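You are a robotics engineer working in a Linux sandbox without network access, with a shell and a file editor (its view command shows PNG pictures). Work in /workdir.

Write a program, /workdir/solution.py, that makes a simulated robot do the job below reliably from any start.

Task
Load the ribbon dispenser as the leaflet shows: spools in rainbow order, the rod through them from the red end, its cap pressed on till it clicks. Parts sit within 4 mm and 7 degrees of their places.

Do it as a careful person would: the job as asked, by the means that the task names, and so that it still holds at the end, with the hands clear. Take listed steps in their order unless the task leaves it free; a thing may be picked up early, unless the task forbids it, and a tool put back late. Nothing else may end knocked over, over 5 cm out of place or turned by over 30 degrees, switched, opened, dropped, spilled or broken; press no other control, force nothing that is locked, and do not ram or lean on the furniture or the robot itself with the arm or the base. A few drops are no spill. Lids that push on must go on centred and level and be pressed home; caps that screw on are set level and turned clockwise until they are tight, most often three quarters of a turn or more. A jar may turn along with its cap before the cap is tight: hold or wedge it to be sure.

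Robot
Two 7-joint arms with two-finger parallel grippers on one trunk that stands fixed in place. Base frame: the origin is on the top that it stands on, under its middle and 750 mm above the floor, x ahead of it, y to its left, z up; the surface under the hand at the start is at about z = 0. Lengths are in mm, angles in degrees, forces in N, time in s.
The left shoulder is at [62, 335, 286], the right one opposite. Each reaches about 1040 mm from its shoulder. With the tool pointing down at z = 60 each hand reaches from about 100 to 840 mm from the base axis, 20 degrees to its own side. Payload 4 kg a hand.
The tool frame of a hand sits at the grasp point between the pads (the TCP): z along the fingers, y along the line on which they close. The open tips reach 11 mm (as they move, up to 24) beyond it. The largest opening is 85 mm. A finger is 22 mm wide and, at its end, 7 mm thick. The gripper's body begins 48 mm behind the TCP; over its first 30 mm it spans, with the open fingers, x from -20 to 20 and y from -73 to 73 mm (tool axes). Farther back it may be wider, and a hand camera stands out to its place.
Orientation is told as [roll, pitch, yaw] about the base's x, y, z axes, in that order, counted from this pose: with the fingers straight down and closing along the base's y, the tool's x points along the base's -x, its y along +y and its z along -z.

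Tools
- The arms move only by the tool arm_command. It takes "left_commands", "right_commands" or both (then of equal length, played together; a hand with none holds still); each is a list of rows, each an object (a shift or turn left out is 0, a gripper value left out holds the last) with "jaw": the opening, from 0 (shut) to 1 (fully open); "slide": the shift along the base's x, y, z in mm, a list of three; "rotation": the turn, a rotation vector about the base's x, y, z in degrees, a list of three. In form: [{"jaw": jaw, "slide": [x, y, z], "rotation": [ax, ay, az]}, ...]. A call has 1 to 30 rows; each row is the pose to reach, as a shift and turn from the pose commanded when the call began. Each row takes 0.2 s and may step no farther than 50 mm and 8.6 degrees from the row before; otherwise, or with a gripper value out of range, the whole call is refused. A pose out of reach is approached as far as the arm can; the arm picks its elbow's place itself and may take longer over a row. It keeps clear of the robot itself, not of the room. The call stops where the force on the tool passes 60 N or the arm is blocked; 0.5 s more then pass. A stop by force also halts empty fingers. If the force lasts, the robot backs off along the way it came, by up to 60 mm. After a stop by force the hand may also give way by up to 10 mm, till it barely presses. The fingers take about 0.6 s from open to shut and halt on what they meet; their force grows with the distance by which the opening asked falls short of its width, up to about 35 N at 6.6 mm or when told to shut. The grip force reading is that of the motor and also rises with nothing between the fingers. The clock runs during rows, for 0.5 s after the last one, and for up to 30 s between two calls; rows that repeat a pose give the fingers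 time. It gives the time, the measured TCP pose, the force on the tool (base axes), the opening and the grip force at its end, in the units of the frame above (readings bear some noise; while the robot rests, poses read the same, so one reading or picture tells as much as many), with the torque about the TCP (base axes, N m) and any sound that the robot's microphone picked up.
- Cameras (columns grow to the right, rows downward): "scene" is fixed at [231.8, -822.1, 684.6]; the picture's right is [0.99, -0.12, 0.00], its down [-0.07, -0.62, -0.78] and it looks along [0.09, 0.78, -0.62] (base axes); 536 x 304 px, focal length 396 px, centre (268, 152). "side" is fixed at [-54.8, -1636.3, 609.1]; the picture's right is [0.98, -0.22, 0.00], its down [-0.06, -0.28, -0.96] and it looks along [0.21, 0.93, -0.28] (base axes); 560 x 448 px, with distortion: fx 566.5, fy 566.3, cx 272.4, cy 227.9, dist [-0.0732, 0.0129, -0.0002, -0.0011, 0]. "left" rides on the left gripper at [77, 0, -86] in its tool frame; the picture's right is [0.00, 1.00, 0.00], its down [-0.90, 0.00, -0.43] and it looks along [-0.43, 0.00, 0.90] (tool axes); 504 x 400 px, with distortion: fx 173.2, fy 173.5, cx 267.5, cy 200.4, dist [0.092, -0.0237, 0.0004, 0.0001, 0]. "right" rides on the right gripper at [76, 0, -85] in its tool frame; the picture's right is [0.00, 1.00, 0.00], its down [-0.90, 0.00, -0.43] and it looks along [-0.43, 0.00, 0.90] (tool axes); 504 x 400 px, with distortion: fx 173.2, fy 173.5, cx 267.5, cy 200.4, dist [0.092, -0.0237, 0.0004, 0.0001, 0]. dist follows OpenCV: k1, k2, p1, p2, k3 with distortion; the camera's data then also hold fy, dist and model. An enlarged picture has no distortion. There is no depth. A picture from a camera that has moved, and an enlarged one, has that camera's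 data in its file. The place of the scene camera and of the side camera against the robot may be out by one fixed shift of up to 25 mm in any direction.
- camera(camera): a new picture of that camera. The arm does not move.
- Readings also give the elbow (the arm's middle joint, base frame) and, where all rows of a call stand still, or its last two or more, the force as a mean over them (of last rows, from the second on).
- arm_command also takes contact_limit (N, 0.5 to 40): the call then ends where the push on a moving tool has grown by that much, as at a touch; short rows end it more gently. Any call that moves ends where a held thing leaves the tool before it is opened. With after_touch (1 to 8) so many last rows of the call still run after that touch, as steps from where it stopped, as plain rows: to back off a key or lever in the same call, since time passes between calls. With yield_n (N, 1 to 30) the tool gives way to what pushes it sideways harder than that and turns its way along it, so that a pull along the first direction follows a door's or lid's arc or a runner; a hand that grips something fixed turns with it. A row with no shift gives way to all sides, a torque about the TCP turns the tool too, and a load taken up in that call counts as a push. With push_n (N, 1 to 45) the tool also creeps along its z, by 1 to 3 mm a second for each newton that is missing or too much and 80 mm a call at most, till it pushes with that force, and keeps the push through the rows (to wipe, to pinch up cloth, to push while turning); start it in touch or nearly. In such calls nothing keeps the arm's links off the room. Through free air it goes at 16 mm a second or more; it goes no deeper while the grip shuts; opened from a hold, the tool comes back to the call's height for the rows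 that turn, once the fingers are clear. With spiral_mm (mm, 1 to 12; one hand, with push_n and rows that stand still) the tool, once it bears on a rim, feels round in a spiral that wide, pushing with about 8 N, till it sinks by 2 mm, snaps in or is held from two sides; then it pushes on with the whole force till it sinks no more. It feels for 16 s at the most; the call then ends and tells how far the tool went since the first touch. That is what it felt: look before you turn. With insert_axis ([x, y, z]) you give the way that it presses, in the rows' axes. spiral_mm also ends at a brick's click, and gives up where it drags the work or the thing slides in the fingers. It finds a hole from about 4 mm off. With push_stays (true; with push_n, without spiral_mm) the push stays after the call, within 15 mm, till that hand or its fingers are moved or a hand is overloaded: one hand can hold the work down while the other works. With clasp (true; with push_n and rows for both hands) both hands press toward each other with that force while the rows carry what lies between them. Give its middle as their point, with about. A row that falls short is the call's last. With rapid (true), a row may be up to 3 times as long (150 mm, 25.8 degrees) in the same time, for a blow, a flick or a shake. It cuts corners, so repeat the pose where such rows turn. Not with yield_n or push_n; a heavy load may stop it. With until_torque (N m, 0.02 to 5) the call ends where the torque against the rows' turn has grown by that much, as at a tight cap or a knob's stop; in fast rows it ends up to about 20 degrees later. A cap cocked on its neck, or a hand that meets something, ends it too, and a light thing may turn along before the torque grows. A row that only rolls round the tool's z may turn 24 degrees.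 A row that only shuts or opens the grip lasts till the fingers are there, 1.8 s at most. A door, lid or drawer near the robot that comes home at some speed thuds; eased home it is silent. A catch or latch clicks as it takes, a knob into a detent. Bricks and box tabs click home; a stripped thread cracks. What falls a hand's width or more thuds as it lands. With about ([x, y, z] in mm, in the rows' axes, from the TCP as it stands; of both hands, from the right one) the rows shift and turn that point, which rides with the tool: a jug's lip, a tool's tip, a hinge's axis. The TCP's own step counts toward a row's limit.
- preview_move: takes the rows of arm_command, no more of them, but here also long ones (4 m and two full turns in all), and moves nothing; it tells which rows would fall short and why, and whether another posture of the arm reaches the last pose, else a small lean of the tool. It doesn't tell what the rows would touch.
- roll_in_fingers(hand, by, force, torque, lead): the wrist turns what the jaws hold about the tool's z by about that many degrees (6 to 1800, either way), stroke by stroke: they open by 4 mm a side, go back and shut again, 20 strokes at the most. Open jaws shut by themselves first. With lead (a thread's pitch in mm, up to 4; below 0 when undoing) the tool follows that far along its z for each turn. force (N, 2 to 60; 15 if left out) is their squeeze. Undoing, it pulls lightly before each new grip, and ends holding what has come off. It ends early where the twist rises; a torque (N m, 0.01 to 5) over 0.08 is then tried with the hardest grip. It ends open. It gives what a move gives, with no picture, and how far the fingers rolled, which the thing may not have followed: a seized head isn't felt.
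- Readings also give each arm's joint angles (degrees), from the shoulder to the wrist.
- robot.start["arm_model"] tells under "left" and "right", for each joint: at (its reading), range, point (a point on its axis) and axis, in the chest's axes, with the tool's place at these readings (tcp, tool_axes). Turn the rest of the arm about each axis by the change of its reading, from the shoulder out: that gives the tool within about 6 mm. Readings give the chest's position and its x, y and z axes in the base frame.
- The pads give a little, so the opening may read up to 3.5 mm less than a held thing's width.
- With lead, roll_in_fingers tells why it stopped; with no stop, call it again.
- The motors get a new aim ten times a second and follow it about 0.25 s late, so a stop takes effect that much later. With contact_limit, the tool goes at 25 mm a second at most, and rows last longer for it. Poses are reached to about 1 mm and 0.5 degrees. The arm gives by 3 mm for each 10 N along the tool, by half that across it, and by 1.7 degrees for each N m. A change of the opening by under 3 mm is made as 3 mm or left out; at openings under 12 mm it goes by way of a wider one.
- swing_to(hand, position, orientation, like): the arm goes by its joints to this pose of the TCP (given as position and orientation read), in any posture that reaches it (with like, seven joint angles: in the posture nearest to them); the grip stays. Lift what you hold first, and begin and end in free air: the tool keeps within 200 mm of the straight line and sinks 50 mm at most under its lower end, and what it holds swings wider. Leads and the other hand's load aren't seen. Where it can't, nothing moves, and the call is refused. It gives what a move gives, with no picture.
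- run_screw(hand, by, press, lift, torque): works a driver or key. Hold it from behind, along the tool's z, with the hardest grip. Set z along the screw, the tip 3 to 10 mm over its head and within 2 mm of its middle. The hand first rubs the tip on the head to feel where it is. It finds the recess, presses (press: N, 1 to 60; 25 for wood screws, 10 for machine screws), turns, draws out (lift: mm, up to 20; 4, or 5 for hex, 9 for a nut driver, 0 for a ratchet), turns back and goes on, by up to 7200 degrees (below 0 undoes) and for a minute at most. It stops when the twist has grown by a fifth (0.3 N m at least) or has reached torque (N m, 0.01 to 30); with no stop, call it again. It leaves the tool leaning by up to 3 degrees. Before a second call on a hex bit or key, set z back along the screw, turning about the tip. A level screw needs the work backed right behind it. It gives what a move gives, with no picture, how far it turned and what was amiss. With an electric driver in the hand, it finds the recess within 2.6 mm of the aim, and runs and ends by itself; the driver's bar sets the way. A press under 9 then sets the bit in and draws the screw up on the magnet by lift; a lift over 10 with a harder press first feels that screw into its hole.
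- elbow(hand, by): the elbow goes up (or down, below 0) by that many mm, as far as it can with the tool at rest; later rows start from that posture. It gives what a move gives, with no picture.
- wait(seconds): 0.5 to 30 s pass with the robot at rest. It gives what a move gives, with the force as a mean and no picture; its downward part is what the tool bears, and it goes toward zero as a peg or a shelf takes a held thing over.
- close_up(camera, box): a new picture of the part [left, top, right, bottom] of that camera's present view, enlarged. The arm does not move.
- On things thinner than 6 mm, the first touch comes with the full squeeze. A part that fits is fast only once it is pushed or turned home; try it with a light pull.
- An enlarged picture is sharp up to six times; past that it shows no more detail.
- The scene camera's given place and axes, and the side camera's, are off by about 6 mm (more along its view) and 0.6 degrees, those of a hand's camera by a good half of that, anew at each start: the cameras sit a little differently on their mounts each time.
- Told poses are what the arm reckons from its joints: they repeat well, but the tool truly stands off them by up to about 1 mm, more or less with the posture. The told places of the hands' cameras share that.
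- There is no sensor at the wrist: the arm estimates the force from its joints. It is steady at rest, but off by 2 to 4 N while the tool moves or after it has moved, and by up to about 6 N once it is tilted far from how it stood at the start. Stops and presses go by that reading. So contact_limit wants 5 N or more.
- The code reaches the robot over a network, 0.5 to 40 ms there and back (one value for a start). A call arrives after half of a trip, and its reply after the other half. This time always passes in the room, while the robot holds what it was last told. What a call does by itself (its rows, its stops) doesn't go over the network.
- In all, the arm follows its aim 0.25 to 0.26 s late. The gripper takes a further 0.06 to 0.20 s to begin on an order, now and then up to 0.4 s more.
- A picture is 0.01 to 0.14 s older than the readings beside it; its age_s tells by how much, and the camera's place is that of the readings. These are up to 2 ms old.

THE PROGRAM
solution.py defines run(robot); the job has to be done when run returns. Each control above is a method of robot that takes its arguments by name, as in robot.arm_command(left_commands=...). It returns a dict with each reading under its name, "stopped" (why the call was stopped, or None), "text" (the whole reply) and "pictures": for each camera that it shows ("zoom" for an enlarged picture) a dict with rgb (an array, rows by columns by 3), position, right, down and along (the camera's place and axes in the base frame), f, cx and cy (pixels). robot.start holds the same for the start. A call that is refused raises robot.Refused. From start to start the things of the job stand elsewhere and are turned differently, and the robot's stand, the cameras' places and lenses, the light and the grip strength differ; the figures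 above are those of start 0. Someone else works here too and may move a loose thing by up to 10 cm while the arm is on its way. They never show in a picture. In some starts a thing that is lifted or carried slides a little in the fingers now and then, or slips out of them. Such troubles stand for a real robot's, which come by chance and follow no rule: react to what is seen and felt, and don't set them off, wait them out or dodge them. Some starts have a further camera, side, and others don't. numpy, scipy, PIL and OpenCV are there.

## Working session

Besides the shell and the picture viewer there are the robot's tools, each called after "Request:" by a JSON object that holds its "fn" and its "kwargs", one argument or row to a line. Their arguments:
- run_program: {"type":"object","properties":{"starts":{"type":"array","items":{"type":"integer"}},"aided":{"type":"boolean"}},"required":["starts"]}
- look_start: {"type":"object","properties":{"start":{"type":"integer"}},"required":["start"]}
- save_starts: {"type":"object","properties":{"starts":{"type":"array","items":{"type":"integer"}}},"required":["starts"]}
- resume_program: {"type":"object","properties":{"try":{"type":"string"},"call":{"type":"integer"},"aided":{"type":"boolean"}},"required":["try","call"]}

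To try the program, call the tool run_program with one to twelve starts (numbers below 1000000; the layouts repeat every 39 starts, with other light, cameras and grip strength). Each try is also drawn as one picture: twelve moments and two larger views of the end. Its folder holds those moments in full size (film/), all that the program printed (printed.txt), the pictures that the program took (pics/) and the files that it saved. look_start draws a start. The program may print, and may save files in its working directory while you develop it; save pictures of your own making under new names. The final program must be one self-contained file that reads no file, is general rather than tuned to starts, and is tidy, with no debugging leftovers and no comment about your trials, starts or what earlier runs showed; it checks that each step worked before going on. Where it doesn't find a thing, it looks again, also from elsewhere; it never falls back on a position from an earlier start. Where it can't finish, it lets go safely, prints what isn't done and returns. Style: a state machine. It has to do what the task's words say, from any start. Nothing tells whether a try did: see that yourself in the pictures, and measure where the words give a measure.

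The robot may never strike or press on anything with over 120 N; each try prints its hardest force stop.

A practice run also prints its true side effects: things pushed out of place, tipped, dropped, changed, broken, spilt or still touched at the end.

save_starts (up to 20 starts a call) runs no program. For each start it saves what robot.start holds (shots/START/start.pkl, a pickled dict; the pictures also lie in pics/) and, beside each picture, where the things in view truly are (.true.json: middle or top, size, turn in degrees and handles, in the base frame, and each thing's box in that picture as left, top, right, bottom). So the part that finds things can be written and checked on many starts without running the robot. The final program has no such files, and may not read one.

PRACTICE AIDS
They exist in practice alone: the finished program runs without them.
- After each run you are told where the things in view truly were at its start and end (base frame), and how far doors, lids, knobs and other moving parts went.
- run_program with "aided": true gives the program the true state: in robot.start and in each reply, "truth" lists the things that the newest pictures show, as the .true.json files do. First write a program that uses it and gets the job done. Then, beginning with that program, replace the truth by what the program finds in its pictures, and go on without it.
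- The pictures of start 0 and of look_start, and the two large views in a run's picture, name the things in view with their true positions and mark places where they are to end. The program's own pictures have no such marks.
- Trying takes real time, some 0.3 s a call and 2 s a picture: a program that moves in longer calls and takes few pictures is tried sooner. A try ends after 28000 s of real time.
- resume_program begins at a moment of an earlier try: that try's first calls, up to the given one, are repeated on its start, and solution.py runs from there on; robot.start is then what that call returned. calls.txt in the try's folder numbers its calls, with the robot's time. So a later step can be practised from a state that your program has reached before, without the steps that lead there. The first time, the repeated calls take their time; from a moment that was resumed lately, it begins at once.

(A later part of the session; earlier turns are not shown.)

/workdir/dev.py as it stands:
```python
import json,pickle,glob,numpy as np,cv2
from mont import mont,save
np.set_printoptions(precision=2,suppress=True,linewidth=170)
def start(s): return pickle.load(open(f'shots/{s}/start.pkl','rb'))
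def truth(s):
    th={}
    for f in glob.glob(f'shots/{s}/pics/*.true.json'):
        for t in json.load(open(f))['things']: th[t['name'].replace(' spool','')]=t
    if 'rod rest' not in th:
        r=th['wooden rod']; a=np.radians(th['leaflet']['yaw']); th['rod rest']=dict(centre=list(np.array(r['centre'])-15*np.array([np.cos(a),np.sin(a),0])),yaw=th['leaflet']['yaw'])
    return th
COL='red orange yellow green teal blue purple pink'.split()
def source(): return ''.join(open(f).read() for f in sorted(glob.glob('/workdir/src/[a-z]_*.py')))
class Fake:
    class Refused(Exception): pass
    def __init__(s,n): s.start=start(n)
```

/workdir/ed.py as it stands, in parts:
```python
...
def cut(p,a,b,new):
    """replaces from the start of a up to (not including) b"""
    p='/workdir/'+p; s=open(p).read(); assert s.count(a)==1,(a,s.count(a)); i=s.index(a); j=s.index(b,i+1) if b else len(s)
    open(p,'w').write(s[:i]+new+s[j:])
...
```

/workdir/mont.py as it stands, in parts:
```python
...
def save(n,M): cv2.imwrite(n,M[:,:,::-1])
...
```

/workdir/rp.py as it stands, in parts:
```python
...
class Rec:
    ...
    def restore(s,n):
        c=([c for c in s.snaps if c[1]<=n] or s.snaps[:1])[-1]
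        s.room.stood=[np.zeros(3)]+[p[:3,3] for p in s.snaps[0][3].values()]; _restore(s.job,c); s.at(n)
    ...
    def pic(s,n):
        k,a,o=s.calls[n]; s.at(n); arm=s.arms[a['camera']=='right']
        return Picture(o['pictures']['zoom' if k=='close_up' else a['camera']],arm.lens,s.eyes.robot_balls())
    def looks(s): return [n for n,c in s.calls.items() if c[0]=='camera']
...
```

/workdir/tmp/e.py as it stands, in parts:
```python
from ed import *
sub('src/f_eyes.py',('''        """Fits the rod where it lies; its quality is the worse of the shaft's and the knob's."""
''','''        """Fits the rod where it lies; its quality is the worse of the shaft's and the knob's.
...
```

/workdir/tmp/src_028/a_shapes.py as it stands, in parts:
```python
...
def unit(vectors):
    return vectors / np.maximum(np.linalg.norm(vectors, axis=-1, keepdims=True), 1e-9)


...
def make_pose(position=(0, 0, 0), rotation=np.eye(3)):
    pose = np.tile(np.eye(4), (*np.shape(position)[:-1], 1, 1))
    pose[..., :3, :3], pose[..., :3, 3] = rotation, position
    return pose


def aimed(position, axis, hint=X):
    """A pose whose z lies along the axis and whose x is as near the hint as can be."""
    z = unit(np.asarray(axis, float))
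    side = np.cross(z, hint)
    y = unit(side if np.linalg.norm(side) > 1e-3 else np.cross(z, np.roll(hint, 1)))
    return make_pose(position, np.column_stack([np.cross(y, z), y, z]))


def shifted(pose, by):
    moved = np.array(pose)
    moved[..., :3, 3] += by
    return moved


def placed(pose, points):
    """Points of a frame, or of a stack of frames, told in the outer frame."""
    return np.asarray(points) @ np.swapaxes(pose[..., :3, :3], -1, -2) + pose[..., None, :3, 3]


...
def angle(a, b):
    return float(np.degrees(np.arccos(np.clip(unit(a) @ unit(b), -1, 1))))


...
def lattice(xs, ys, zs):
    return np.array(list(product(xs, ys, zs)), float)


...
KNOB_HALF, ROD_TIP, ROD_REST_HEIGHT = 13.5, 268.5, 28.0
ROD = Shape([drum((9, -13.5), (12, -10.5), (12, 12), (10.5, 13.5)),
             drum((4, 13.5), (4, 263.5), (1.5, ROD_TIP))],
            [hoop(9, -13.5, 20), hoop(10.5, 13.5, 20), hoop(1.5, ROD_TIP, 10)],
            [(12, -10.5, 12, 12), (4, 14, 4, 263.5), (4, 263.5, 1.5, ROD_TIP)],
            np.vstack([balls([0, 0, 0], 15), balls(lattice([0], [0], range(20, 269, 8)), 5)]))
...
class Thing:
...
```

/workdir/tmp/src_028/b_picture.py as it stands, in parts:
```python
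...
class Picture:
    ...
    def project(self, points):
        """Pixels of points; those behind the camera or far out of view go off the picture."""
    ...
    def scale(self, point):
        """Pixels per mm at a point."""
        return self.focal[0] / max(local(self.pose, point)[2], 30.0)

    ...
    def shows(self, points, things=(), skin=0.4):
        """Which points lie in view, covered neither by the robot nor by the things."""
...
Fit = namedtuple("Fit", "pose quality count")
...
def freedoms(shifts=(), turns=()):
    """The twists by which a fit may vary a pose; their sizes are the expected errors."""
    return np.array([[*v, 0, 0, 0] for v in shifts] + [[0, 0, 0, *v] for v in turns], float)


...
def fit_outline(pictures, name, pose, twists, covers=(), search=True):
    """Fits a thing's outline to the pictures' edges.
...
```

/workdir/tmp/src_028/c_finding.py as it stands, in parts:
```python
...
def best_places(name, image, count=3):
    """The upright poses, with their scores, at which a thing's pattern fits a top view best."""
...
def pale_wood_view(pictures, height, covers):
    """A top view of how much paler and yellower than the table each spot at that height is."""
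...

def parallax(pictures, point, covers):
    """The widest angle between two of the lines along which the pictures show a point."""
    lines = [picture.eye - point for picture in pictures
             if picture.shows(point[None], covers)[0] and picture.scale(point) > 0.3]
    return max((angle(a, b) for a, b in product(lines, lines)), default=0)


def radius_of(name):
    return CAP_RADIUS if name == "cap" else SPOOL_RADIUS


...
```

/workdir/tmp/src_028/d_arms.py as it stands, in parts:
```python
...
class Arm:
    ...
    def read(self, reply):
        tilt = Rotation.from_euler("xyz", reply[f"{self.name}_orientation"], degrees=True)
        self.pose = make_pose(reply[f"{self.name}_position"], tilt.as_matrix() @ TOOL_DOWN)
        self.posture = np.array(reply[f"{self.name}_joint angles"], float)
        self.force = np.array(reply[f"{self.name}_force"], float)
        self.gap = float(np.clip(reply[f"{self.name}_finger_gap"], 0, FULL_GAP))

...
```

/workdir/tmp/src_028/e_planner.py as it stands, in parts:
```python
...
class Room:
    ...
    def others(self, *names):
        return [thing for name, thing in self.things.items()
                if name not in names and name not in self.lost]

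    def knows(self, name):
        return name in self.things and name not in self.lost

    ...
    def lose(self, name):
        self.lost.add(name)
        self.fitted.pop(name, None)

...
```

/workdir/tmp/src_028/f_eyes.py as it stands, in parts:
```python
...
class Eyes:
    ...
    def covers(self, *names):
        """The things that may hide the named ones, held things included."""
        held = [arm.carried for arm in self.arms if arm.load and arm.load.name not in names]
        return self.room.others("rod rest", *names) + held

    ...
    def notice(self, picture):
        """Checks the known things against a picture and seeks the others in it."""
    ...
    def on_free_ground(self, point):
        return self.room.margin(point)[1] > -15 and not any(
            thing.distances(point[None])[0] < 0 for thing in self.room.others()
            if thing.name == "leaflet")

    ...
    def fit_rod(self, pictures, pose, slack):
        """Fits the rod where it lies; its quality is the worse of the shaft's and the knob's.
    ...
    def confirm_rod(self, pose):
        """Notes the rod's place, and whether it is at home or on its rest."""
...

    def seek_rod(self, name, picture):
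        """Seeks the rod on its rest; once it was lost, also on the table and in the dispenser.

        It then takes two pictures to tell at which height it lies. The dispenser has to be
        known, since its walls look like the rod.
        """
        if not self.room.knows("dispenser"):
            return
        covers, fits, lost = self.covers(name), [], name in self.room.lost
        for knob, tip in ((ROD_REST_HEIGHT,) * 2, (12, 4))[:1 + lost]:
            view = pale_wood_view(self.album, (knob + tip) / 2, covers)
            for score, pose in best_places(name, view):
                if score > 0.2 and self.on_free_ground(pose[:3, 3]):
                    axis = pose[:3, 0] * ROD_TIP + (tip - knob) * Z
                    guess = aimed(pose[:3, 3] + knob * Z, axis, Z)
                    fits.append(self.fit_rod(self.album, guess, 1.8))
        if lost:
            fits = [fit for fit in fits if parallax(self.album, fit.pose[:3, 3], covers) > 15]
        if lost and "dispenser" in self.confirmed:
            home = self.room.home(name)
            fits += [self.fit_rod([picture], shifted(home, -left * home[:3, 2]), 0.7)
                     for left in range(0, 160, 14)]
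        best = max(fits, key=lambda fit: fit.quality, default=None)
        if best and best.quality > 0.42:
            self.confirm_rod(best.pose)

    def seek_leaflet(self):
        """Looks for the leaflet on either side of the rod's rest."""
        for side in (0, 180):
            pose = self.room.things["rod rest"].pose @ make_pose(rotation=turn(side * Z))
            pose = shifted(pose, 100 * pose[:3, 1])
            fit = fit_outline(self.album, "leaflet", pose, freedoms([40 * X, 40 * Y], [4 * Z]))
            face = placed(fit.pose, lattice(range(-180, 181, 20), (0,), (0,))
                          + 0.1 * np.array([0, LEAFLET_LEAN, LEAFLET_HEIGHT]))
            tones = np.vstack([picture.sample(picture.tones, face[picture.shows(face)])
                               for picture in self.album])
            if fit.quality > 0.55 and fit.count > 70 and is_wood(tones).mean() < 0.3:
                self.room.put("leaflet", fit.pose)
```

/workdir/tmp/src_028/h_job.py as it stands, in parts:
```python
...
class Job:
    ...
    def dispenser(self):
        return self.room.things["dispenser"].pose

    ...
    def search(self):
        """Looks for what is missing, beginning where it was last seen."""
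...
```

```bash
cd /workdir && grep -n -E "look|LOSE|TEST|STATE give" runs/029_start333/log.txt | sed -n '/TEST DROP rod/,$p' | cut -c1-120 | head -40; cat > tmp/lean0.py <<'E'
from rp import *
R=Rec('029_start334')
R.restore(269); R.eyes.lose('rod')
for n in (271,275,280,283,285):
    p=R.pic(n); t=time.time(); R.eyes.notice(p); print(n,R.eyes.confirmed,R.room.lost,round(time.time()-t,1))
home=R.room.home('rod')
print([round(R.eyes.fit_rod([p],shifted(home,-l*home[:3,2]),.7).quality,2) for l in range(0,160,14)])
for k,c in R.calls.items():
    if 268<=k<=360:
        for t in c[2].get('truth',[]):
            if t['name']=='wooden rod': print(k,t['centre'],t['size'],t['yaw'])
E
./py tmp/lean0.py | head -30
```

```text
175: 422.2 #228   ! TEST DROP rod [491.9 -91.5 174.7]
179: 424.6 #229   LOSE rod [('knob', 0.42, 49), ('rod', 0.6, 101), ('knob', 0.42, 49)]
182: 430.7 #233   look cap:0.7 | lost ['rod'] votes 4.1 leaf
185: 440.4 #239   look dis:1.6 | lost ['rod'] votes 4.1 leaf
188: 446.2 #241   look  | lost ['rod'] votes 4.1 leaf
191: 458.8 #245   look dis:1.2 | lost ['rod'] votes 4.1 leaf
194: 469.8 #248   look  | lost ['rod'] votes 4.1 leaf
197: 476.7 #250   look cap:2.5 dis:1.5 | lost ['rod'] votes 4.1 leaf
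200: 486.9 #253   look cap:0.6 | lost ['rod'] votes 4.1 leaf
206: 501.4 #260   look cap:2.1 | lost ['rod'] votes 4.1 leaf
209: 512.0 #265   look cap:0.7 dis:2.0 | lost ['rod'] votes 5.1 leaf
212: 522.1 #268   look cap:1.7 | lost ['rod'] votes 5.1 leaf
215: 531.1 #271   look  | lost ['rod'] votes 5.1 leaf
218: 537.8 #273   look  | lost ['rod'] votes 5.1 leaf
221: 547.7 #276   look  | lost ['rod'] votes 5.1 leaf
224: 555.2 #278   look  | lost ['rod'] votes 5.1 leaf
227: 560.7 #280   look dis:0.8 | lost ['rod'] votes 5.5 leaf
230: 574.8 #284   look cap:1.0 | lost ['rod'] votes 5.5 leaf
233: 584.8 #288   look  | lost ['rod'] votes 5.5 leaf
236: 595.6 #292   look  | lost ['rod'] votes 5.5 leaf
239: 605.7 #294   look  | lost ['rod'] votes 5.5 leaf
242: 615.4 #297   look  | lost ['rod'] votes 5.5 leaf
245: 621.8 #300   look  | lost ['rod'] votes 5.5 leaf
248: 642.0 #304   look  | lost ['rod'] votes 5.5 leaf
251: 663.2 #312   look cap:0.9 | lost ['rod'] votes 5.5 leaf
254: 672.0 #315   look  | lost ['rod'] votes 5.5 leaf
257: 677.7 #317   look  | lost ['rod'] votes 5.5 leaf
260: 683.1 #319   look  | lost ['rod'] votes 5.5 leaf
263: 689.0 #321   look cap:0.7 dis:0.7 | lost ['rod'] votes 5.5 leaf
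266: 701.7 #325   look  | lost ['rod'] votes 5.5 leaf
269: 709.4 #327   look  | lost ['rod'] votes 5.5 leaf
272: 723.6 #332   look  | lost ['rod'] votes 5.5 leaf
273: 723.6 #332 STATE give_up rod
271 {'dispenser'} {'rod'} 2.5
275 set() {'rod'} 2.5
280 {'dispenser'} {'rod'} 3.2
283 {'dispenser', 'cap'} {'rod'} 3.7
285 {'dispenser', 'rod'} set() 3.6
[0.69, 0.0, 0.0, 0.0, 0.0, 0.0, 0.0, 0.0, 0.0, 0.0, 0.0, 0.0]
268 [359.0, 10.0, 89.0] [24.0, 24.0, 282.0] 177.0
269 [360.0, 8.0, 29.0] [24.0, 24.0, 282.0] -129.0
270 [360.0, 8.0, 29.0] [24.0, 24.0, 282.0] -129.0
271 [360.0, 8.0, 29.0] [24.0, 24.0, 282.0] -129.0
272 [360.0, 8.0, 29.0] [24.0, 24.0, 282.0] -129.0
273 [360.0, 8.0, 29.0] [24.0, 24.0, 282.0] -129.0
274 [360.0, 8.0, 29.0] [24.0, 24.0, 282.0] -129.0
275 [360.0, 8.0, 29.0] [24.0, 24.0, 282.0] -129.0
276 [360.0, 8.0, 29.0] [24.0, 24.0, 282.0] -129.0
277 [360.0, 8.0, 29.0] [24.0, 24.0, 282.0] -129.0
278 [360.0, 8.0, 29.0] [24.0, 24.0, 282.0] -129.0
279 [360.0, 8.0, 29.0] [24.0, 24.0, 282.0] -129.0
280 [360.0, 8.0, 29.0] [24.0, 24.0, 282.0] -129.0
281 [360.0, 8.0, 29.0] [24.0, 24.0, 282.0] -129.0
282 [360.0, 8.0, 29.0] [24.0, 24.0, 282.0] -129.0
283 [360.0, 8.0, 29.0] [24.0, 24.0, 282.0] -129.0
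284 [360.0, 8.0, 29.0] [24.0, 24.0, 282.0] -129.0
285 [360.0, 8.0, 29.0] [24.0, 24.0, 282.0] -129.0
286 [360.0, 8.0, 29.0] [24.0, 24.0, 282.0] -129.0
287 [360.0, 8.0, 29.0] [24.0, 24.0, 282.0] -129.0
288 [360.0, 8.0, 29.0] [24.0, 24.0, 282.0] -129.0
289 [360.0, 8.0, 29.0] [24.0, 24.0, 282.0] -129.0
290 [360.0, 8.0, 29.0] [24.0, 24.0, 282.0] -129.0
291 [360.0, 8.0, 29.0] [24.0, 24.0, 282.0] -129.0
```

```bash
cd /workdir && cat > tmp/lean1.py <<'E'
from rp import *
R=Rec('029_start334')
R.restore(269); R.eyes.lose('rod')
ims=[]
for n in (271,275,280,285):
    p=R.pic(n); ims.append(p.rgb)
home=R.room.home('rod')
cov=R.eyes.covers('rod')
f=fit_outline([p],'rod',home,freedoms([8*home[:3,2],4*home[:3,1]],[1.4*Z]),cov); print(f.quality,f.count, p.scale(home[:3,3]), p.project(home[:3,3]))
k=fit_outline([p],'knob',f.pose,freedoms([3*home[:3,2],2*home[:3,1]]),cov); print(k.quality,k.count)
Image.fromarray(np.vstack([np.hstack(ims[:2]),np.hstack(ims[2:])])).save('tmp/v.png')
E
./py tmp/lean1.py
```

```text
0.6862007988052539 18 1.2304854827414025 [364.7 -12.5]
0.686753516918266 18Traceback (most recent call last):
  File "/workdir/tmp/lean1.py", line 11, in <module>
    Image.fromarray(np.vstack([np.hstack(ims[:2]),np.hstack(ims[2:])])).save('tmp/v.png')
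    ^^^^^
NameError: name 'Image' is not defined. Did you mean: 'ndimage'?
```

View /workdir/tmp/v.png

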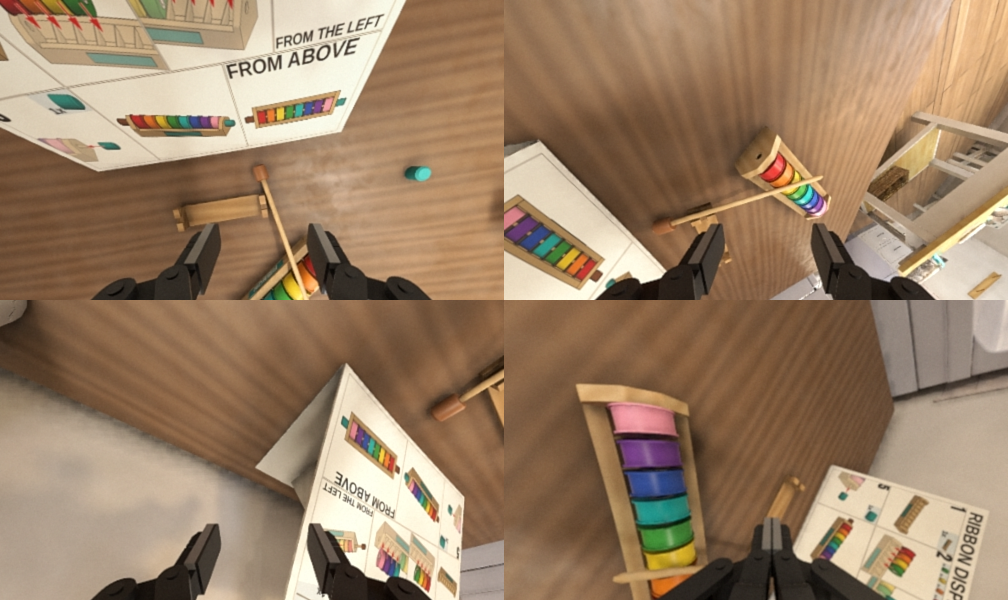

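```bash
cd /workdir && sed -i 's/^from rp import \*/from rp import *\nfrom PIL import Image/' tmp/lean1.py && ./py tmp/lean1.py
```

```text
0.6862007988052539 18 1.2304854827414025 [364.7 -12.5]
0.686753516918266 18
```

View /workdir/tmp/v.png

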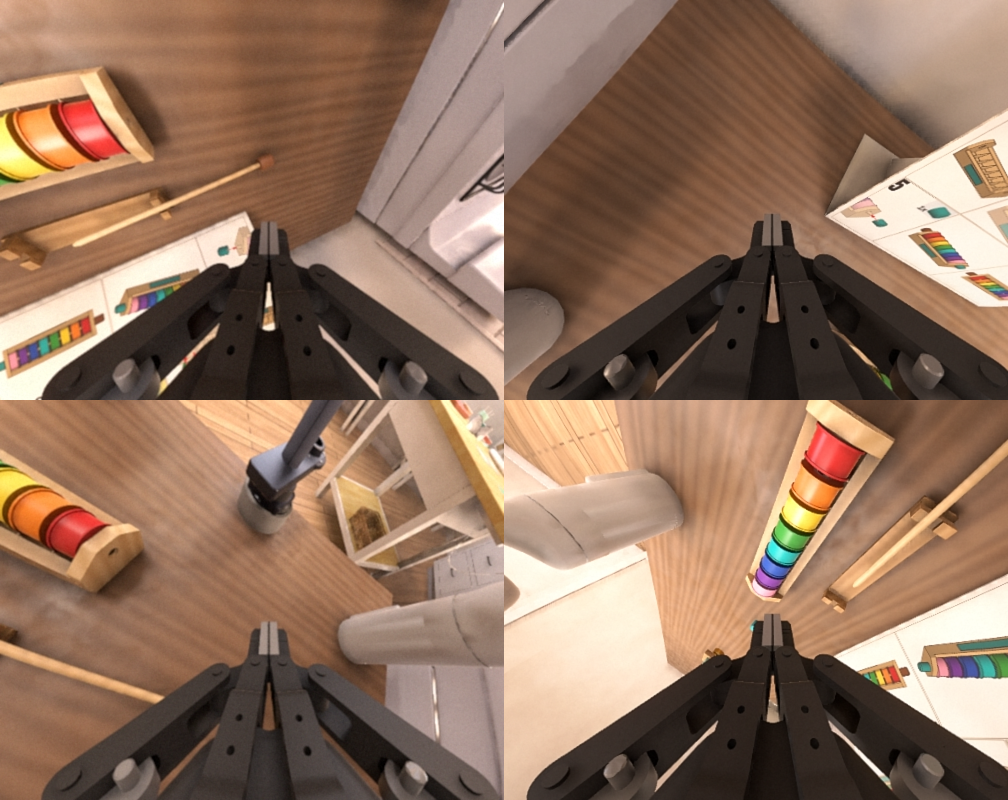

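```bash
cd /workdir && cat > tmp/lean2.py <<'E'
from rp import *
from PIL import Image
def cands(eyes,picture,verbose=False):
    covers=eyes.covers('rod'); out=[]
    for score,pose in best_places('rod',pale_wood_view([picture],28,covers)):
        if score<0.15: continue
        guess=aimed(pose[:3,3]+28*Z,pose[:3,0],Z); along=guess[:3,2]
        f1=fit_outline([picture],'rod',guess,freedoms([20*along,8*np.cross(Z,along)],[3*Z]),covers)
        along=f1.pose[:3,2]; sight=unit(f1.pose[:3,3]-picture.eye); normal=unit(np.cross(sight,along))
        f2=fit_outline(eyes.album,'rod',f1.pose,freedoms([35*along,45*sight,2*normal],[22*normal,0.7*Z]),covers)
        f3=eyes.fit_rod(eyes.album,f2.pose,1.8)
        out.append(f3)
        if verbose: print('   ',round(score,2),'q',round(f1.quality,2),round(f2.quality,2),round(f3.quality,2),f3.count,f3.pose[:3,3],placed(f3.pose,[ROD_TIP*Z])[0],round(parallax(eyes.album,f3.pose[:3,3],covers)))
    return out
for run,n0,n1 in (('029_start333',229,280),('029_start334',269,346)):
    R=Rec(run); R.restore(n0); R.eyes.lose('rod'); R.eyes.seek_rod=lambda *a:None
    print(run,[t for t in R.calls[n0][2]['truth'] if t['name']=='wooden rod'][0]['centre'])
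    for n in R.looks():
        if n0<n<n1 and not 285<n<335:
            p=R.pic(n); R.eyes.notice(p); t=time.time(); print(n); cands(R.eyes,p,True)
E
./py tmp/lean2.py
```

```text
029_start333 [455.0, 45.0, 47.0]
233
    0.39 q 0.66 0.58 0.41 184 [498.7 -76.1  39.1] [408.5 175.3  66.1] 0
    0.38 q 0.61 0.67 -0.14 145 [403.9 194.4  36.8] [492.2 -59.1  43.9] 0
    0.33 q 0.42 0.42 0.19 192 [752.2   5.2  -1.4] [493.1 -26.4 -64.2] 0
239
    0.37 q 0.68 0.48 -0.11 290 [442.  176.1  49.1] [498.5 -84.3  16.4] 37
    0.37 q 0.63 0.66 0.59 379 [498.3 -71.9  15.3] [409.  171.7  84.2] 43
    0.34 q 0.18 0.2 0.27 197 [642.1 532.   13.1] [407.3 649.9 -42. ] 0
241
    0.25 q 0.08 0.17 0.13 434 [364.8 -72.7  58.2] [624.6 -18.6  17.1] 56
    0.25 q 0.52 0.42 0.3 328 [780.8   6.6  12. ] [515.5 -34.1   4.2] 23
    0.18 q -0.02 0.15 0.18 353 [ 317.5 -113.1   81.9] [565.1 -40.3 156.3] 59
245
    0.23 q 0.32 0.22 0.17 304 [846.3 -68.   -6.1] [ 591.8 -114.3  -78.1] 43
    0.22 q 0.24 0.18 0.18 366 [ 835.9 -115.9    0.7] [610.6  22.5  47.3] 0
    0.21 q 0.22 0.08 0.11 463 [462.   41.1  -1.7] [701.2 -79.4 -20.4] 40
248
    0.24 q 0.07 0.25 0.22 531 [791.5  28.9  57.7] [527.6  -7.5  91.5] 45
    0.23 q 0.19 0.2 0.17 558 [366.8 -54.5  -2.6] [632.3 -15.1   2.3] 42
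    0.22 q 0.03 0.25 0.27 484 [787.9  63.8  75.9] [530.1  -9.9  89.2] 47
250
    0.2 q -0.06 0.13 0.13 443 [405.   77.   63.4] [631.4 -29.3 -34.1] 68
    0.17 q 0.16 0.12 0.13 838 [907.4 -63.8  -0.8] [653.5  23.4  -3.8] 54
    0.16 q 0.18 0.07 0.1 762 [686.3 -16.1 -12.8] [428.1 -22.7 -86.2] 86
253
260
    0.25 q -0.01 0.09 0.07 534 [778.1 153.9  37.6] [588.1 -35.5  49.1] 12
    0.22 q -0.06 0.06 -0.01 388 [ 510.  -107.2   20.8] [649.   89.3 139.9] 0
    0.22 q 0.12 0.16 0.18 588 [750.4  29.7  46.1] [514.1 -97.9  43.5] 69
265
    0.38 q 0.85 0.46 0.35 222 [419.5 144.5  40.6] [504.8 -94.7 127.7] 0
    0.35 q 0.67 0.38 0.28 281 [ 510.9 -107.4   72.3] [419.3 144.7  61.6] 54
    0.31 q 0.24 0.29 0.16 396 [368.6 -72.7  -8.3] [629.6 -14.6  15.6] 52
268
    0.22 q -0.07 -0.11 0.2 53 [106.4 350.3  29.4] [-86.1 536.3   8.8] 0
    0.18 q -0.04 0.03 -0.01 243 [180.7 329.5  57. ] [ 30.6 549.2  93.1] 21
    0.18 q -0.12 -0.02 -0.06 88 [156.5 338.8  81.1] [-80.4 437.1 160.6] 0
271
    0.39 q 0.81 0.46 0.2 283 [380.2 200.8  62.1] [501.3 -38.3  46.2] 0
    0.39 q 0.57 0.38 0.29 358 [509.  -98.6  24.6] [416.4 149.7  67.8] 47
    0.31 q 0.18 0.21 0.11 460 [724.2  77.5  37. ] [495.2 -30.1 -52.9] 0
273
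276
    0.18 q 0.08 0.08 0.08 192 [414.2 543.1   2. ] [146.2 532.1  -8.8] 0
    0.18 q -0.03 -0.0 0.0 249 [205.5 288.5  54.7] [281.2 522.2 163.1] 49
    0.17 q 0.04 0.06 0.06 190 [670.3 514.1  58. ] [401.9 505.2  59.1] 0
278
    0.28 q 0.12 0.18 0.14 410 [741.4  73.1  47.5] [515.5 -14.6 -68.1] 60
    0.25 q 0.15 0.12 0.17 466 [407.  -80.8  20. ] [645.4  11.1 -62.7] 42
    0.23 q 0.12 0.19 0.13 394 [722.5  78.1  42.5] [494.9 -29.3 -51.3] 0
029_start334 [360.0, 8.0, 29.0]
271
    0.49 q 0.71 0.72 0.28 189 [ 420.6 -129.7   11.4] [337.8 125.6   5.1] 0
    0.47 q 0.49 0.56 0.12 191 [ 430.8 -136.4    0.4] [384.7 122.5 -53.8] 0
    0.44 q 0.74 0.73 0.38 193 [333.2 132.5   8.1] [ 428.4 -118.3   -4.2] 0
275
    0.18 q 0.27 0.17 0.17 192 [ 476.8 -135.    58.3] [ 663.3 -291.1  172. ] 38
    0.17 q 0.37 0.46 0.47 212 [ 445.6 -167.    47.9] [ 493.4 -428.8   11.9] 36
    0.16 q 0.34 0.48 0.1 176 [ 603.2 -375.5   26.3] [ 482.1 -143.3   85.3] 0
280
    0.37 q 0.83 0.57 0.21 276 [313.1 193.1   7.9] [377.1 -65.7  39.9] 0
    0.37 q 0.83 0.72 0.28 276 [ 398.2 -151.4   50.7] [334.2 107.4  18.5] 0
    0.34 q 0.3 0.28 0.29 186 [-115.7  275.1    5.9] [-352.5  158.3  -43. ] 0
283
    0.52 q 0.63 0.68 0.19 456 [ 399.7 -150.9   49.4] [335.4 107.6  16.3] 61
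    0.48 q 0.85 0.78 0.58 428 [329.9 130.1  13.4] [ 394.  -128.5   46.4] 0
    0.41 q 0.52 0.6 0.17 474 [ 403.9 -150.8   43.5] [333.8 107.2  18.9] 59
285
    0.36 q 0.48 0.57 0.18 581 [ 399.6 -151.6   48.9] [335.5 107.1  16.4] 60
    0.31 q 0.58 0.61 0.64 519 [329.9 130.2  13.7] [ 393.9 -128.6   46. ] 0
    0.26 q 0.91 0.82 0.64 520 [329.9 130.2  13.5] [ 393.9 -128.5   46.1] 0
339
    0.6 q 0.66 0.67 0.18 737 [ 396.2 -138.    47.3] [331.9 120.7  15. ] 62
    0.56 q 0.7 0.79 0.61 709 [329.6 130.2  13.8] [ 393.9 -128.4   46.1] 49
    0.48 q 0.6 0.62 0.18 740 [ 396.8 -140.1   47.7] [332.4 118.5  15.1] 61
342
    0.46 q 0.57 0.57 0.18 679 [ 391.2 -142.    32.9] [333.4 119.8  18. ] 44
    0.41 q 0.64 0.69 0.53 624 [330.1 131.2  14.9] [ 389.5 -129.9   35. ] 0
    0.39 q 0.86 0.72 0.51 630 [329.  129.8  11.8] [ 393.7 -128.6   45.5] 0
345
    0.15 q 0.21 0.23 0.25 168 [-196.8  215.3   27.9] [-211.7  -52.7   25.8] 0
    0.15 q 0.0 0.0 0.19 50 [10.  56.2 28. ] [-214.8  -90.7   28. ] 0
```

```bash
cd /workdir && cat > tmp/e1.py <<'E'
from ed import *
cut('src/f_eyes.py','    def seek_rod(self, name, picture):','    def seek_leaflet(self):','''    def rod_guesses(self, pictures, knob, tip):
        """Where the pictures suggest the rod, were its knob and its tip at these heights."""
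        view = pale_wood_view(pictures, (knob + tip) / 2, self.covers("rod"))
        return [aimed(pose[:3, 3] + knob * Z, pose[:3, 0] * ROD_TIP + (tip - knob) * Z, Z)
                for score, pose in best_places("rod", view)
                if score > 0.2 and self.on_free_ground(pose[:3, 3])]

    def fit_leaning_rod(self, picture, guess):
        """Finds the rod's line in one picture, then its depth and its slope in the others."""
        covers, along = self.covers("rod"), guess[:3, 2]
        pose = fit_outline([picture], "rod", guess,
                           freedoms([20 * along, 8 * np.cross(Z, along)], [3 * Z]), covers).pose
        along, sight = pose[:3, 2], unit(pose[:3, 3] - picture.eye)
        normal = unit(np.cross(sight, along))
        twists = freedoms([35 * along, 45 * sight, 2 * normal], [22 * normal, 0.7 * Z])
        pose = fit_outline(self.album, "rod", pose, twists, covers).pose
        fit = self.fit_rod(self.album, pose, 1.8)
        lowest = placed(fit.pose, ROD.corners)[:, 2].min()
        return Fit(shifted(fit.pose, max(-lowest, 0) * Z),
                   fit.quality - 0.05 if -5 < lowest < 70 else 0.0, fit.count)

    def seek_rod(self, name, picture):
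        """Seeks the rod on its rest; once it was lost, also lying, leaning and in the dispenser.

        It then takes two pictures to tell at which height it lies. The dispenser has to be
        known, since its walls look like the rod.
        """
        if not self.room.knows("dispenser"):
            return
        guesses = self.rod_guesses(self.album, ROD_REST_HEIGHT, ROD_REST_HEIGHT)
        fits = [self.fit_rod(self.album, guess, 1.8) for guess in guesses]
        if name in self.room.lost:
            fits += [self.fit_rod(self.album, guess, 1.8)
                     for guess in self.rod_guesses(self.album, 12, 4)]
            fits += [self.fit_leaning_rod(picture, guess)
                     for guess in self.rod_guesses([picture], 28, 28)]
            fits = [fit for fit in fits if parallax(self.album, fit.pose, self.covers(name)) > 12]
        if name in self.room.lost and "dispenser" in self.confirmed:
            home = self.room.home(name)
            fits += [self.fit_rod([picture], shifted(home, -left * home[:3, 2]), 0.7)
                     for left in range(0, 160, 14)]
        best = max((fit for fit in fits if fit.count > 40), key=lambda fit: fit.quality,
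                   default=None)
        if best and best.quality > 0.42:
            self.confirm_rod(best.pose)

''')
cut('src/c_finding.py','def parallax(','def radius_of(','''def parallax(pictures, pose, covers):
    """The widest angle, round its axis, between two of the pictures that show a rod's shaft."""
    shaft = placed(pose, lattice((0,), (0,), range(20, 260, 20)))
    normals = [np.cross(picture.eye - shaft[0], pose[:3, 2]) for picture in pictures
               if picture.shows(shaft, covers).mean() > 0.4 and picture.scale(shaft[6]) > 0.3]
    return max((angle(a, b) for a, b in product(normals, normals)), default=0)


''')
E
cat ed.py; ./py tmp/e1.py; grep -n "parallax" src/*.py *.py | grep -v solution; ./build.sh devtools.py x_log.py
cat > tmp/lean3.py <<'E'
from rp import *
import glob
def test(run):
    log=open(f'runs/{run}/log.txt').read().splitlines()
    ns=[int(re.search(r'#(\d+)',l).group(1)) for l in log if 'LOSE rod' in l]
    if not ns: return
    R=Rec(run)
    for n0 in ns:
        R.restore(n0); R.eyes.album=[]
        for n in [n for n in R.looks() if n<=n0][-1:]: R.eyes.album=[R.pic(n)]
        R.room.things.setdefault('rod',Thing('rod',make_pose((0,0,0)))); R.eyes.lose('rod')
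        for a in R.arms: a.load=None
        out=[]
        for k,n in enumerate([n for n in R.looks() if n>n0][:8]):
            R.eyes.notice(R.pic(n))
            if R.room.knows('rod'):
                p=R.room.things['rod'].pose; c=placed(p,[127.5*Z])[0]; tr=None
                for j in range(n,0,-1):
                    tr=next((t['centre'] for t in R.calls[j][2].get('truth',[]) if t['name']=='wooden rod'),None)
                    if tr: break
                print(run,n0,'look',k+1,n,'knob z %.1f tip z %.1f'%(p[2,3],placed(p,[ROD_TIP*Z])[0,2]),'err',c-tr if tr else None); break
        else: print(run,n0,'not found in',k+1)
for run in sys.argv[1:]: test(run)
E
grep -l "LOSE rod" runs/*/log.txt | cut -d/ -f2 | tr '\n' ' '
```

```text
def sub(p,*pairs):
    p='/workdir/'+p; s=open(p).read()
    for a,b in pairs:
        assert s.count(a)==1,(p,a,s.count(a)); s=s.replace(a,b)
    open(p,'w').write(s)
def cut(p,a,b,new):
    """replaces from the start of a up to (not including) b"""
    p='/workdir/'+p; s=open(p).read(); assert s.count(a)==1,(a,s.count(a)); i=s.index(a); j=s.index(b,i+1) if b else len(s)
    open(p,'w').write(s[:i]+new+s[j:])
def wrap(*items):
    """('e35','text'): breaks that line before the text, aligned with the innermost open bracket"""
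    import glob,re
    for key,text in sorted(items,key=lambda i:(i[0][0],-int(i[0][1:]))):
        p=glob.glob(f'/workdir/src/{key[0]}_*.py')[0]; L=open(p).read().split('\n'); i=int(key[1:])-1; l=L[i]
        assert l.count(text)==1,(key,text,l); k=l.index(text); st=[]
        for j,c in enumerate(l[:k]):
            if c in'([{': st.append(j+1)
            elif c in')]}' and st: st.pop()
        ind=st[-1] if st else len(l)-len(l.lstrip())
        L[i:i+1]=[l[:k].rstrip(),' '*ind+l[k:]]; open(p,'w').write('\n'.join(L))
src/c_finding.py:53:def parallax(pictures, pose, covers):
src/f_eyes.py:466:            fits = [fit for fit in fits if parallax(self.album, fit.pose, self.covers(name)) > 12]
2700 solution.py
011_start23 012_start23 014_start34 015_start13 015_start4 018_start33 018_start34 018_start35 020_start61 020_start65 029_start330 029_start331 029_start332 029_start333 029_start334 029_start335 
```

```bash
cd /workdir && nproc; echo 011_start23 012_start23 014_start34 015_start13 015_start4 018_start33 018_start34 018_start35 020_start61 020_start65 029_start330 029_start331 029_start332 029_start333 029_start334 029_start335 | xargs -n 1 -P 4 ./py tmp/lean3.py 2>&1 | cut -c1-150 | sort | head -50
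```

```text
2
011_start23 221 look 2 227 knob z 39.4 tip z 39.4 err [-1.4  0.3  0.4]
012_start23 286 not found in 8
012_start23 300 not found in 8
014_start34 282 look 6 301 knob z 39.4 tip z 39.4 err [0.3 0.5 0.4]
014_start34 315 look 3 324 knob z 39.4 tip z 39.4 err [1.  1.1 0.4]
014_start34 330 look 3 339 knob z 39.4 tip z 39.4 err [1.9 1.4 0.4]
014_start34 345 look 3 354 knob z 39.4 tip z 39.4 err [1.3 1.2 0.4]
014_start34 360 look 3 370 knob z 39.4 tip z 39.4 err [0.1 2.6 0.4]
014_start34 376 look 3 385 knob z 39.4 tip z 39.4 err [0.6 1.  0.4]
014_start34 391 look 3 400 knob z 39.4 tip z 39.4 err [1.4 0.9 0.4]
015_start13 55 look 3 74 knob z 28.0 tip z 28.0 err [-0.4  1.8  0. ]
015_start13 63 look 2 74 knob z 11.6 tip z 3.6 err [  6.4  12.  -20.2]
015_start4 105 look 1 114 knob z 35.9 tip z 9.5 err [ 2.9 -4.4 -4.6]
015_start4 114 look 3 131 knob z 28.0 tip z 28.0 err [-0.8  0.8  0. ]
018_start33 63 not found in 8
018_start34 134 look 7 158 knob z 28.0 tip z 28.0 err [-0.4  0.6  0. ]
018_start35 9 look 2 13 knob z 28.0 tip z 28.0 err [0.1 0.3 0. ]
020_start61 247 look 1 250 knob z 12.5 tip z 4.5 err [-58.5 -92.6   0.7]
020_start61 254 look 1 258 knob z 12.0 tip z 4.0 err [-0.4  1.9  0.2]
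020_start61 254 look 1 258 knob z 12.0 tip z 4.0 err [-0.4  1.9  0.2]
020_start65 295 look 6 310 knob z 12.7 tip z 4.7 err [  2.6  -0.  -19.1]
029_start330 236 look 6 250 knob z 11.8 tip z 3.8 err [0.4 0.1 0. ]
029_start331 300 look 3 307 knob z 11.8 tip z 3.8 err [-0.   0.2  0. ]
029_start331 305 look 1 307 knob z 12.0 tip z 4.0 err [-0.   0.2  0.2]
029_start331 305 look 1 307 knob z 12.0 tip z 4.0 err [-0.   0.2  0.2]
029_start332 275 look 2 280 knob z 12.1 tip z 4.1 err [0.5 1.  0.3]
029_start332 280 look 1 283 knob z 12.1 tip z 4.1 err [0.9 1.  0.3]
029_start332 280 look 1 283 knob z 12.1 tip z 4.1 err [0.9 1.  0.3]
029_start333 229 look 2 239 knob z 15.3 tip z 84.2 err [ 0.9 -1.3  1. ]
029_start334 269 look 6 288 knob z 13.6 tip z 46.3 err [ 0.3 -0.7  0.1]
029_start334 333 look 1 339 knob z 14.3 tip z 48.1 err [-0.   1.4  1.4]
029_start335 235 not found in 8
```

```bash
cd /workdir && cat > tmp/lean4.py <<'E'
from rp import *
def truth(R,n):
    for j in range(n,0,-1):
        tr=next((t['centre'] for t in R.calls[j][2].get('truth',[]) if t['name']=='wooden rod'),None)
        if tr: return np.array(tr)
def test(run,n0,cnt):
    R=Rec(run); R.restore(n0); R.eyes.album=[]; E=R.eyes
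    for n in [n for n in R.looks() if n<=n0][-1:]: E.album=[R.pic(n)]
    R.room.things.setdefault('rod',Thing('rod',make_pose((0,0,0)))); E.lose('rod'); E.seek_rod=lambda *a:None
    for a in R.arms: a.load=None
    print(run,n0)
    for n in [n for n in R.looks() if n>n0][:cnt]:
        p=R.pic(n); E.notice(p); tr=truth(R,n); print(' ',n,'truth',tr,R.room.knows('dispenser'))
        F=[('rest',E.fit_rod(E.album,g,1.8)) for g in E.rod_guesses(E.album,28,28)]+[('table',E.fit_rod(E.album,g,1.8)) for g in E.rod_guesses(E.album,12,4)]+[('lean',E.fit_leaning_rod(p,g)) for g in E.rod_guesses([p],28,28)]
        for k,f in F:
            if f.quality>.35: print('     ',k,round(f.quality,2),f.count,'z %.0f %.0f'%(f.pose[2,3],placed(f.pose,[ROD_TIP*Z])[0,2]),placed(f.pose,[127.5*Z])[0]-tr,'par',round(parallax(E.album,f.pose,E.covers('rod'))))
for a in sys.argv[1:]:
    r,n,c=a.split(':'); test(r,int(n),int(c))
E
(./py tmp/lean4.py 015_start13:63:3 015_start4:105:2 020_start65:295:7 > tmp/o1 2>&1 & ./py tmp/lean4.py 020_start61:247:2 029_start335:235:12 029_start330:236:6 > tmp/o2 2>&1; wait; cat tmp/o1 tmp/o2 | cut -c1-120)
```

```text
015_start13 63
  69 truth [444. -48.  28.] True
  74 truth [444. -48.  28.] True
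      rest 0.65 333 z 28 28 [-0.5  1.8  0. ] par 0
      table 0.45 344 z 12 4 [  5.7  11.8 -20.2] par 31
      lean 0.61 332 z 29 29 [-0.6  1.6  0.9] par 0
      lean 0.59 332 z 29 29 [-0.6  1.5  1. ] par 0
  81 truth [444. -48.  28.] True
      rest 0.53 435 z 28 28 [  3.8 -21.4   0. ] par 3
      rest 0.75 488 z 28 28 [-0.7  1.6  0. ] par 3
      table 0.41 428 z 12 4 [  9.5 -27.5 -19.4] par 6
      lean 0.7 488 z 29 31 [-0.7  1.5  1.5] par 3
      lean 0.42 433 z 32 28 [  4.  -22.2   2.3] par 3
015_start4 105
  114 truth [ 444. -119.   28.] True
      rest 0.52 310 z 28 28 [-0.8  0.8  0. ] par 30
      rest 0.41 258 z 28 28 [  3.8 -21.9   0. ] par 30
      lean 0.42 261 z 29 28 [  3.1 -21.8   0.5] par 30
      lean 0.71 262 z 36 9 [ 2.9 -4.4 -4.6] par 38
  120 truth [ 444. -119.   28.] True
      rest 0.58 433 z 28 28 [-0.8  0.7  0. ] par 31
      rest 0.49 357 z 28 28 [  3.6 -21.6   0. ] par 31
      table 0.35 465 z 11 3 [  4.1  37.3 -20.7] par 24
      lean 0.65 356 z 35 27 [  1.4 -20.9   3.2] par 34
      lean 0.74 371 z 36 10 [ 2.8 -4.5 -4.6] par 39
020_start65 295
  297 truth [617.  38.  28.] True
      table 0.41 218 z 12 4 [-89.5 -28.7 -19.8] par 39
  299 truth [617.  38.  28.] True
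      lean 0.37 427 z 15 46 [0.3 0.8 1.8] par 53
      lean 0.36 427 z 15 46 [0.3 0.7 1.7] par 53
  301 truth [617.  38.  28.] True
  303 truth [617.  38.  28.] True
      table 0.39 670 z 13 5 [  0.6  -0.8 -19. ] par 51
      lean 0.37 613 z 15 46 [-0.7  0.6  1.6] par 53
      lean 0.37 613 z 15 46 [-0.6  0.6  1.6] par 53
  306 truth [617.  38.  28.] True
      table 0.39 670 z 13 5 [  0.6  -0.8 -19. ] par 51
  310 truth [617.  38.  28.] True
      table 0.45 591 z 13 5 [  2.6  -0.  -19.1] par 51
  314 truth [617.  38.  28.] True
      rest 0.38 490 z 28 28 [-1.7 -0.   0. ] par 76
      table 0.4 491 z 11 3 [ -5.8  -3.2 -20.6] par 20
      table 0.48 537 z 12 4 [  1.9  -0.2 -19.5] par 20
      lean 0.43 466 z 36 19 [-24.7  -8.9  -0.4] par 21
020_start61 247
  250 truth [460. -39.   8.] True
      rest 0.4 291 z 28 28 [-60.3 -85.9  20. ] par 35
      table 0.43 301 z 12 4 [-58.5 -92.6   0.7] par 33
  254 truth [460. -39.   8.] True
      table 0.45 382 z 11 3 [-1.5  3.7 -0.5] par 42
029_start335 235
  238 truth [408.  41.  34.] True
      table 0.37 321 z 12 4 [  0.7  -2.7 -26. ] par 3
  240 truth [408.  41.  34.] True
  243 truth [408.  41.  34.] True
  245 truth [408.  41.  34.] True
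      lean 0.37 718 z 34 35 [ 0.7 -0.1  0.7] par 40
  248 truth [408.  41.  34.] True
      rest 0.36 726 z 28 28 [-0.2  0.4 -6. ] par 39
  252 truth [408.  41.  34.] True
      rest 0.38 603 z 28 28 [-0.2  0.8 -6. ] par 40
  257 truth [408.  41.  34.] True
      table 0.36 414 z 12 4 [ 18.2   2.  -26. ] par 34
  260 truth [408.  41.  34.] True
      rest 0.43 221 z 28 28 [-0.3  1.7 -6. ] par 0
  264 truth [408.  41.  34.] True
      rest 0.71 293 z 28 28 [-0.2  4.1 -6. ] par 7
      lean 0.64 293 z 28 30 [-0.   3.9 -4.9] par 7
  276 truth [285. 282.  90.] True
  283 truth [285. 282.  90.] True
  289 truth [285. 250.  40.] True
029_start330 236
  238 truth [757. 236.   8.] True
  240 truth [757. 236.   8.] True
      lean 0.37 447 z 12 5 [ 0.4 -1.5  0.7] par 74
      lean 0.37 446 z 12 7 [ 1.2 -0.9  1.9] par 75
  242 truth [757. 236.   8.] True
      lean 0.39 601 z 15 4 [0.1 0.7 1.6] par 94
  244 truth [757. 236.   8.] True
  247 truth [757. 236.   8.] True
      rest 0.43 253 z 28 28 [-267.8 -124.4   20. ] par 0
      lean 0.37 312 z 67 10 [-248.  -121.3   32.1] par 0
  250 truth [757. 236.   8.] True
      table 0.65 645 z 12 4 [0.4 0.1 0. ] par 94
      lean 0.57 646 z 12 5 [0.9 0.8 1. ] par 95
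      lean 0.57 647 z 13 5 [0.7 0.8 1. ] par 95
```

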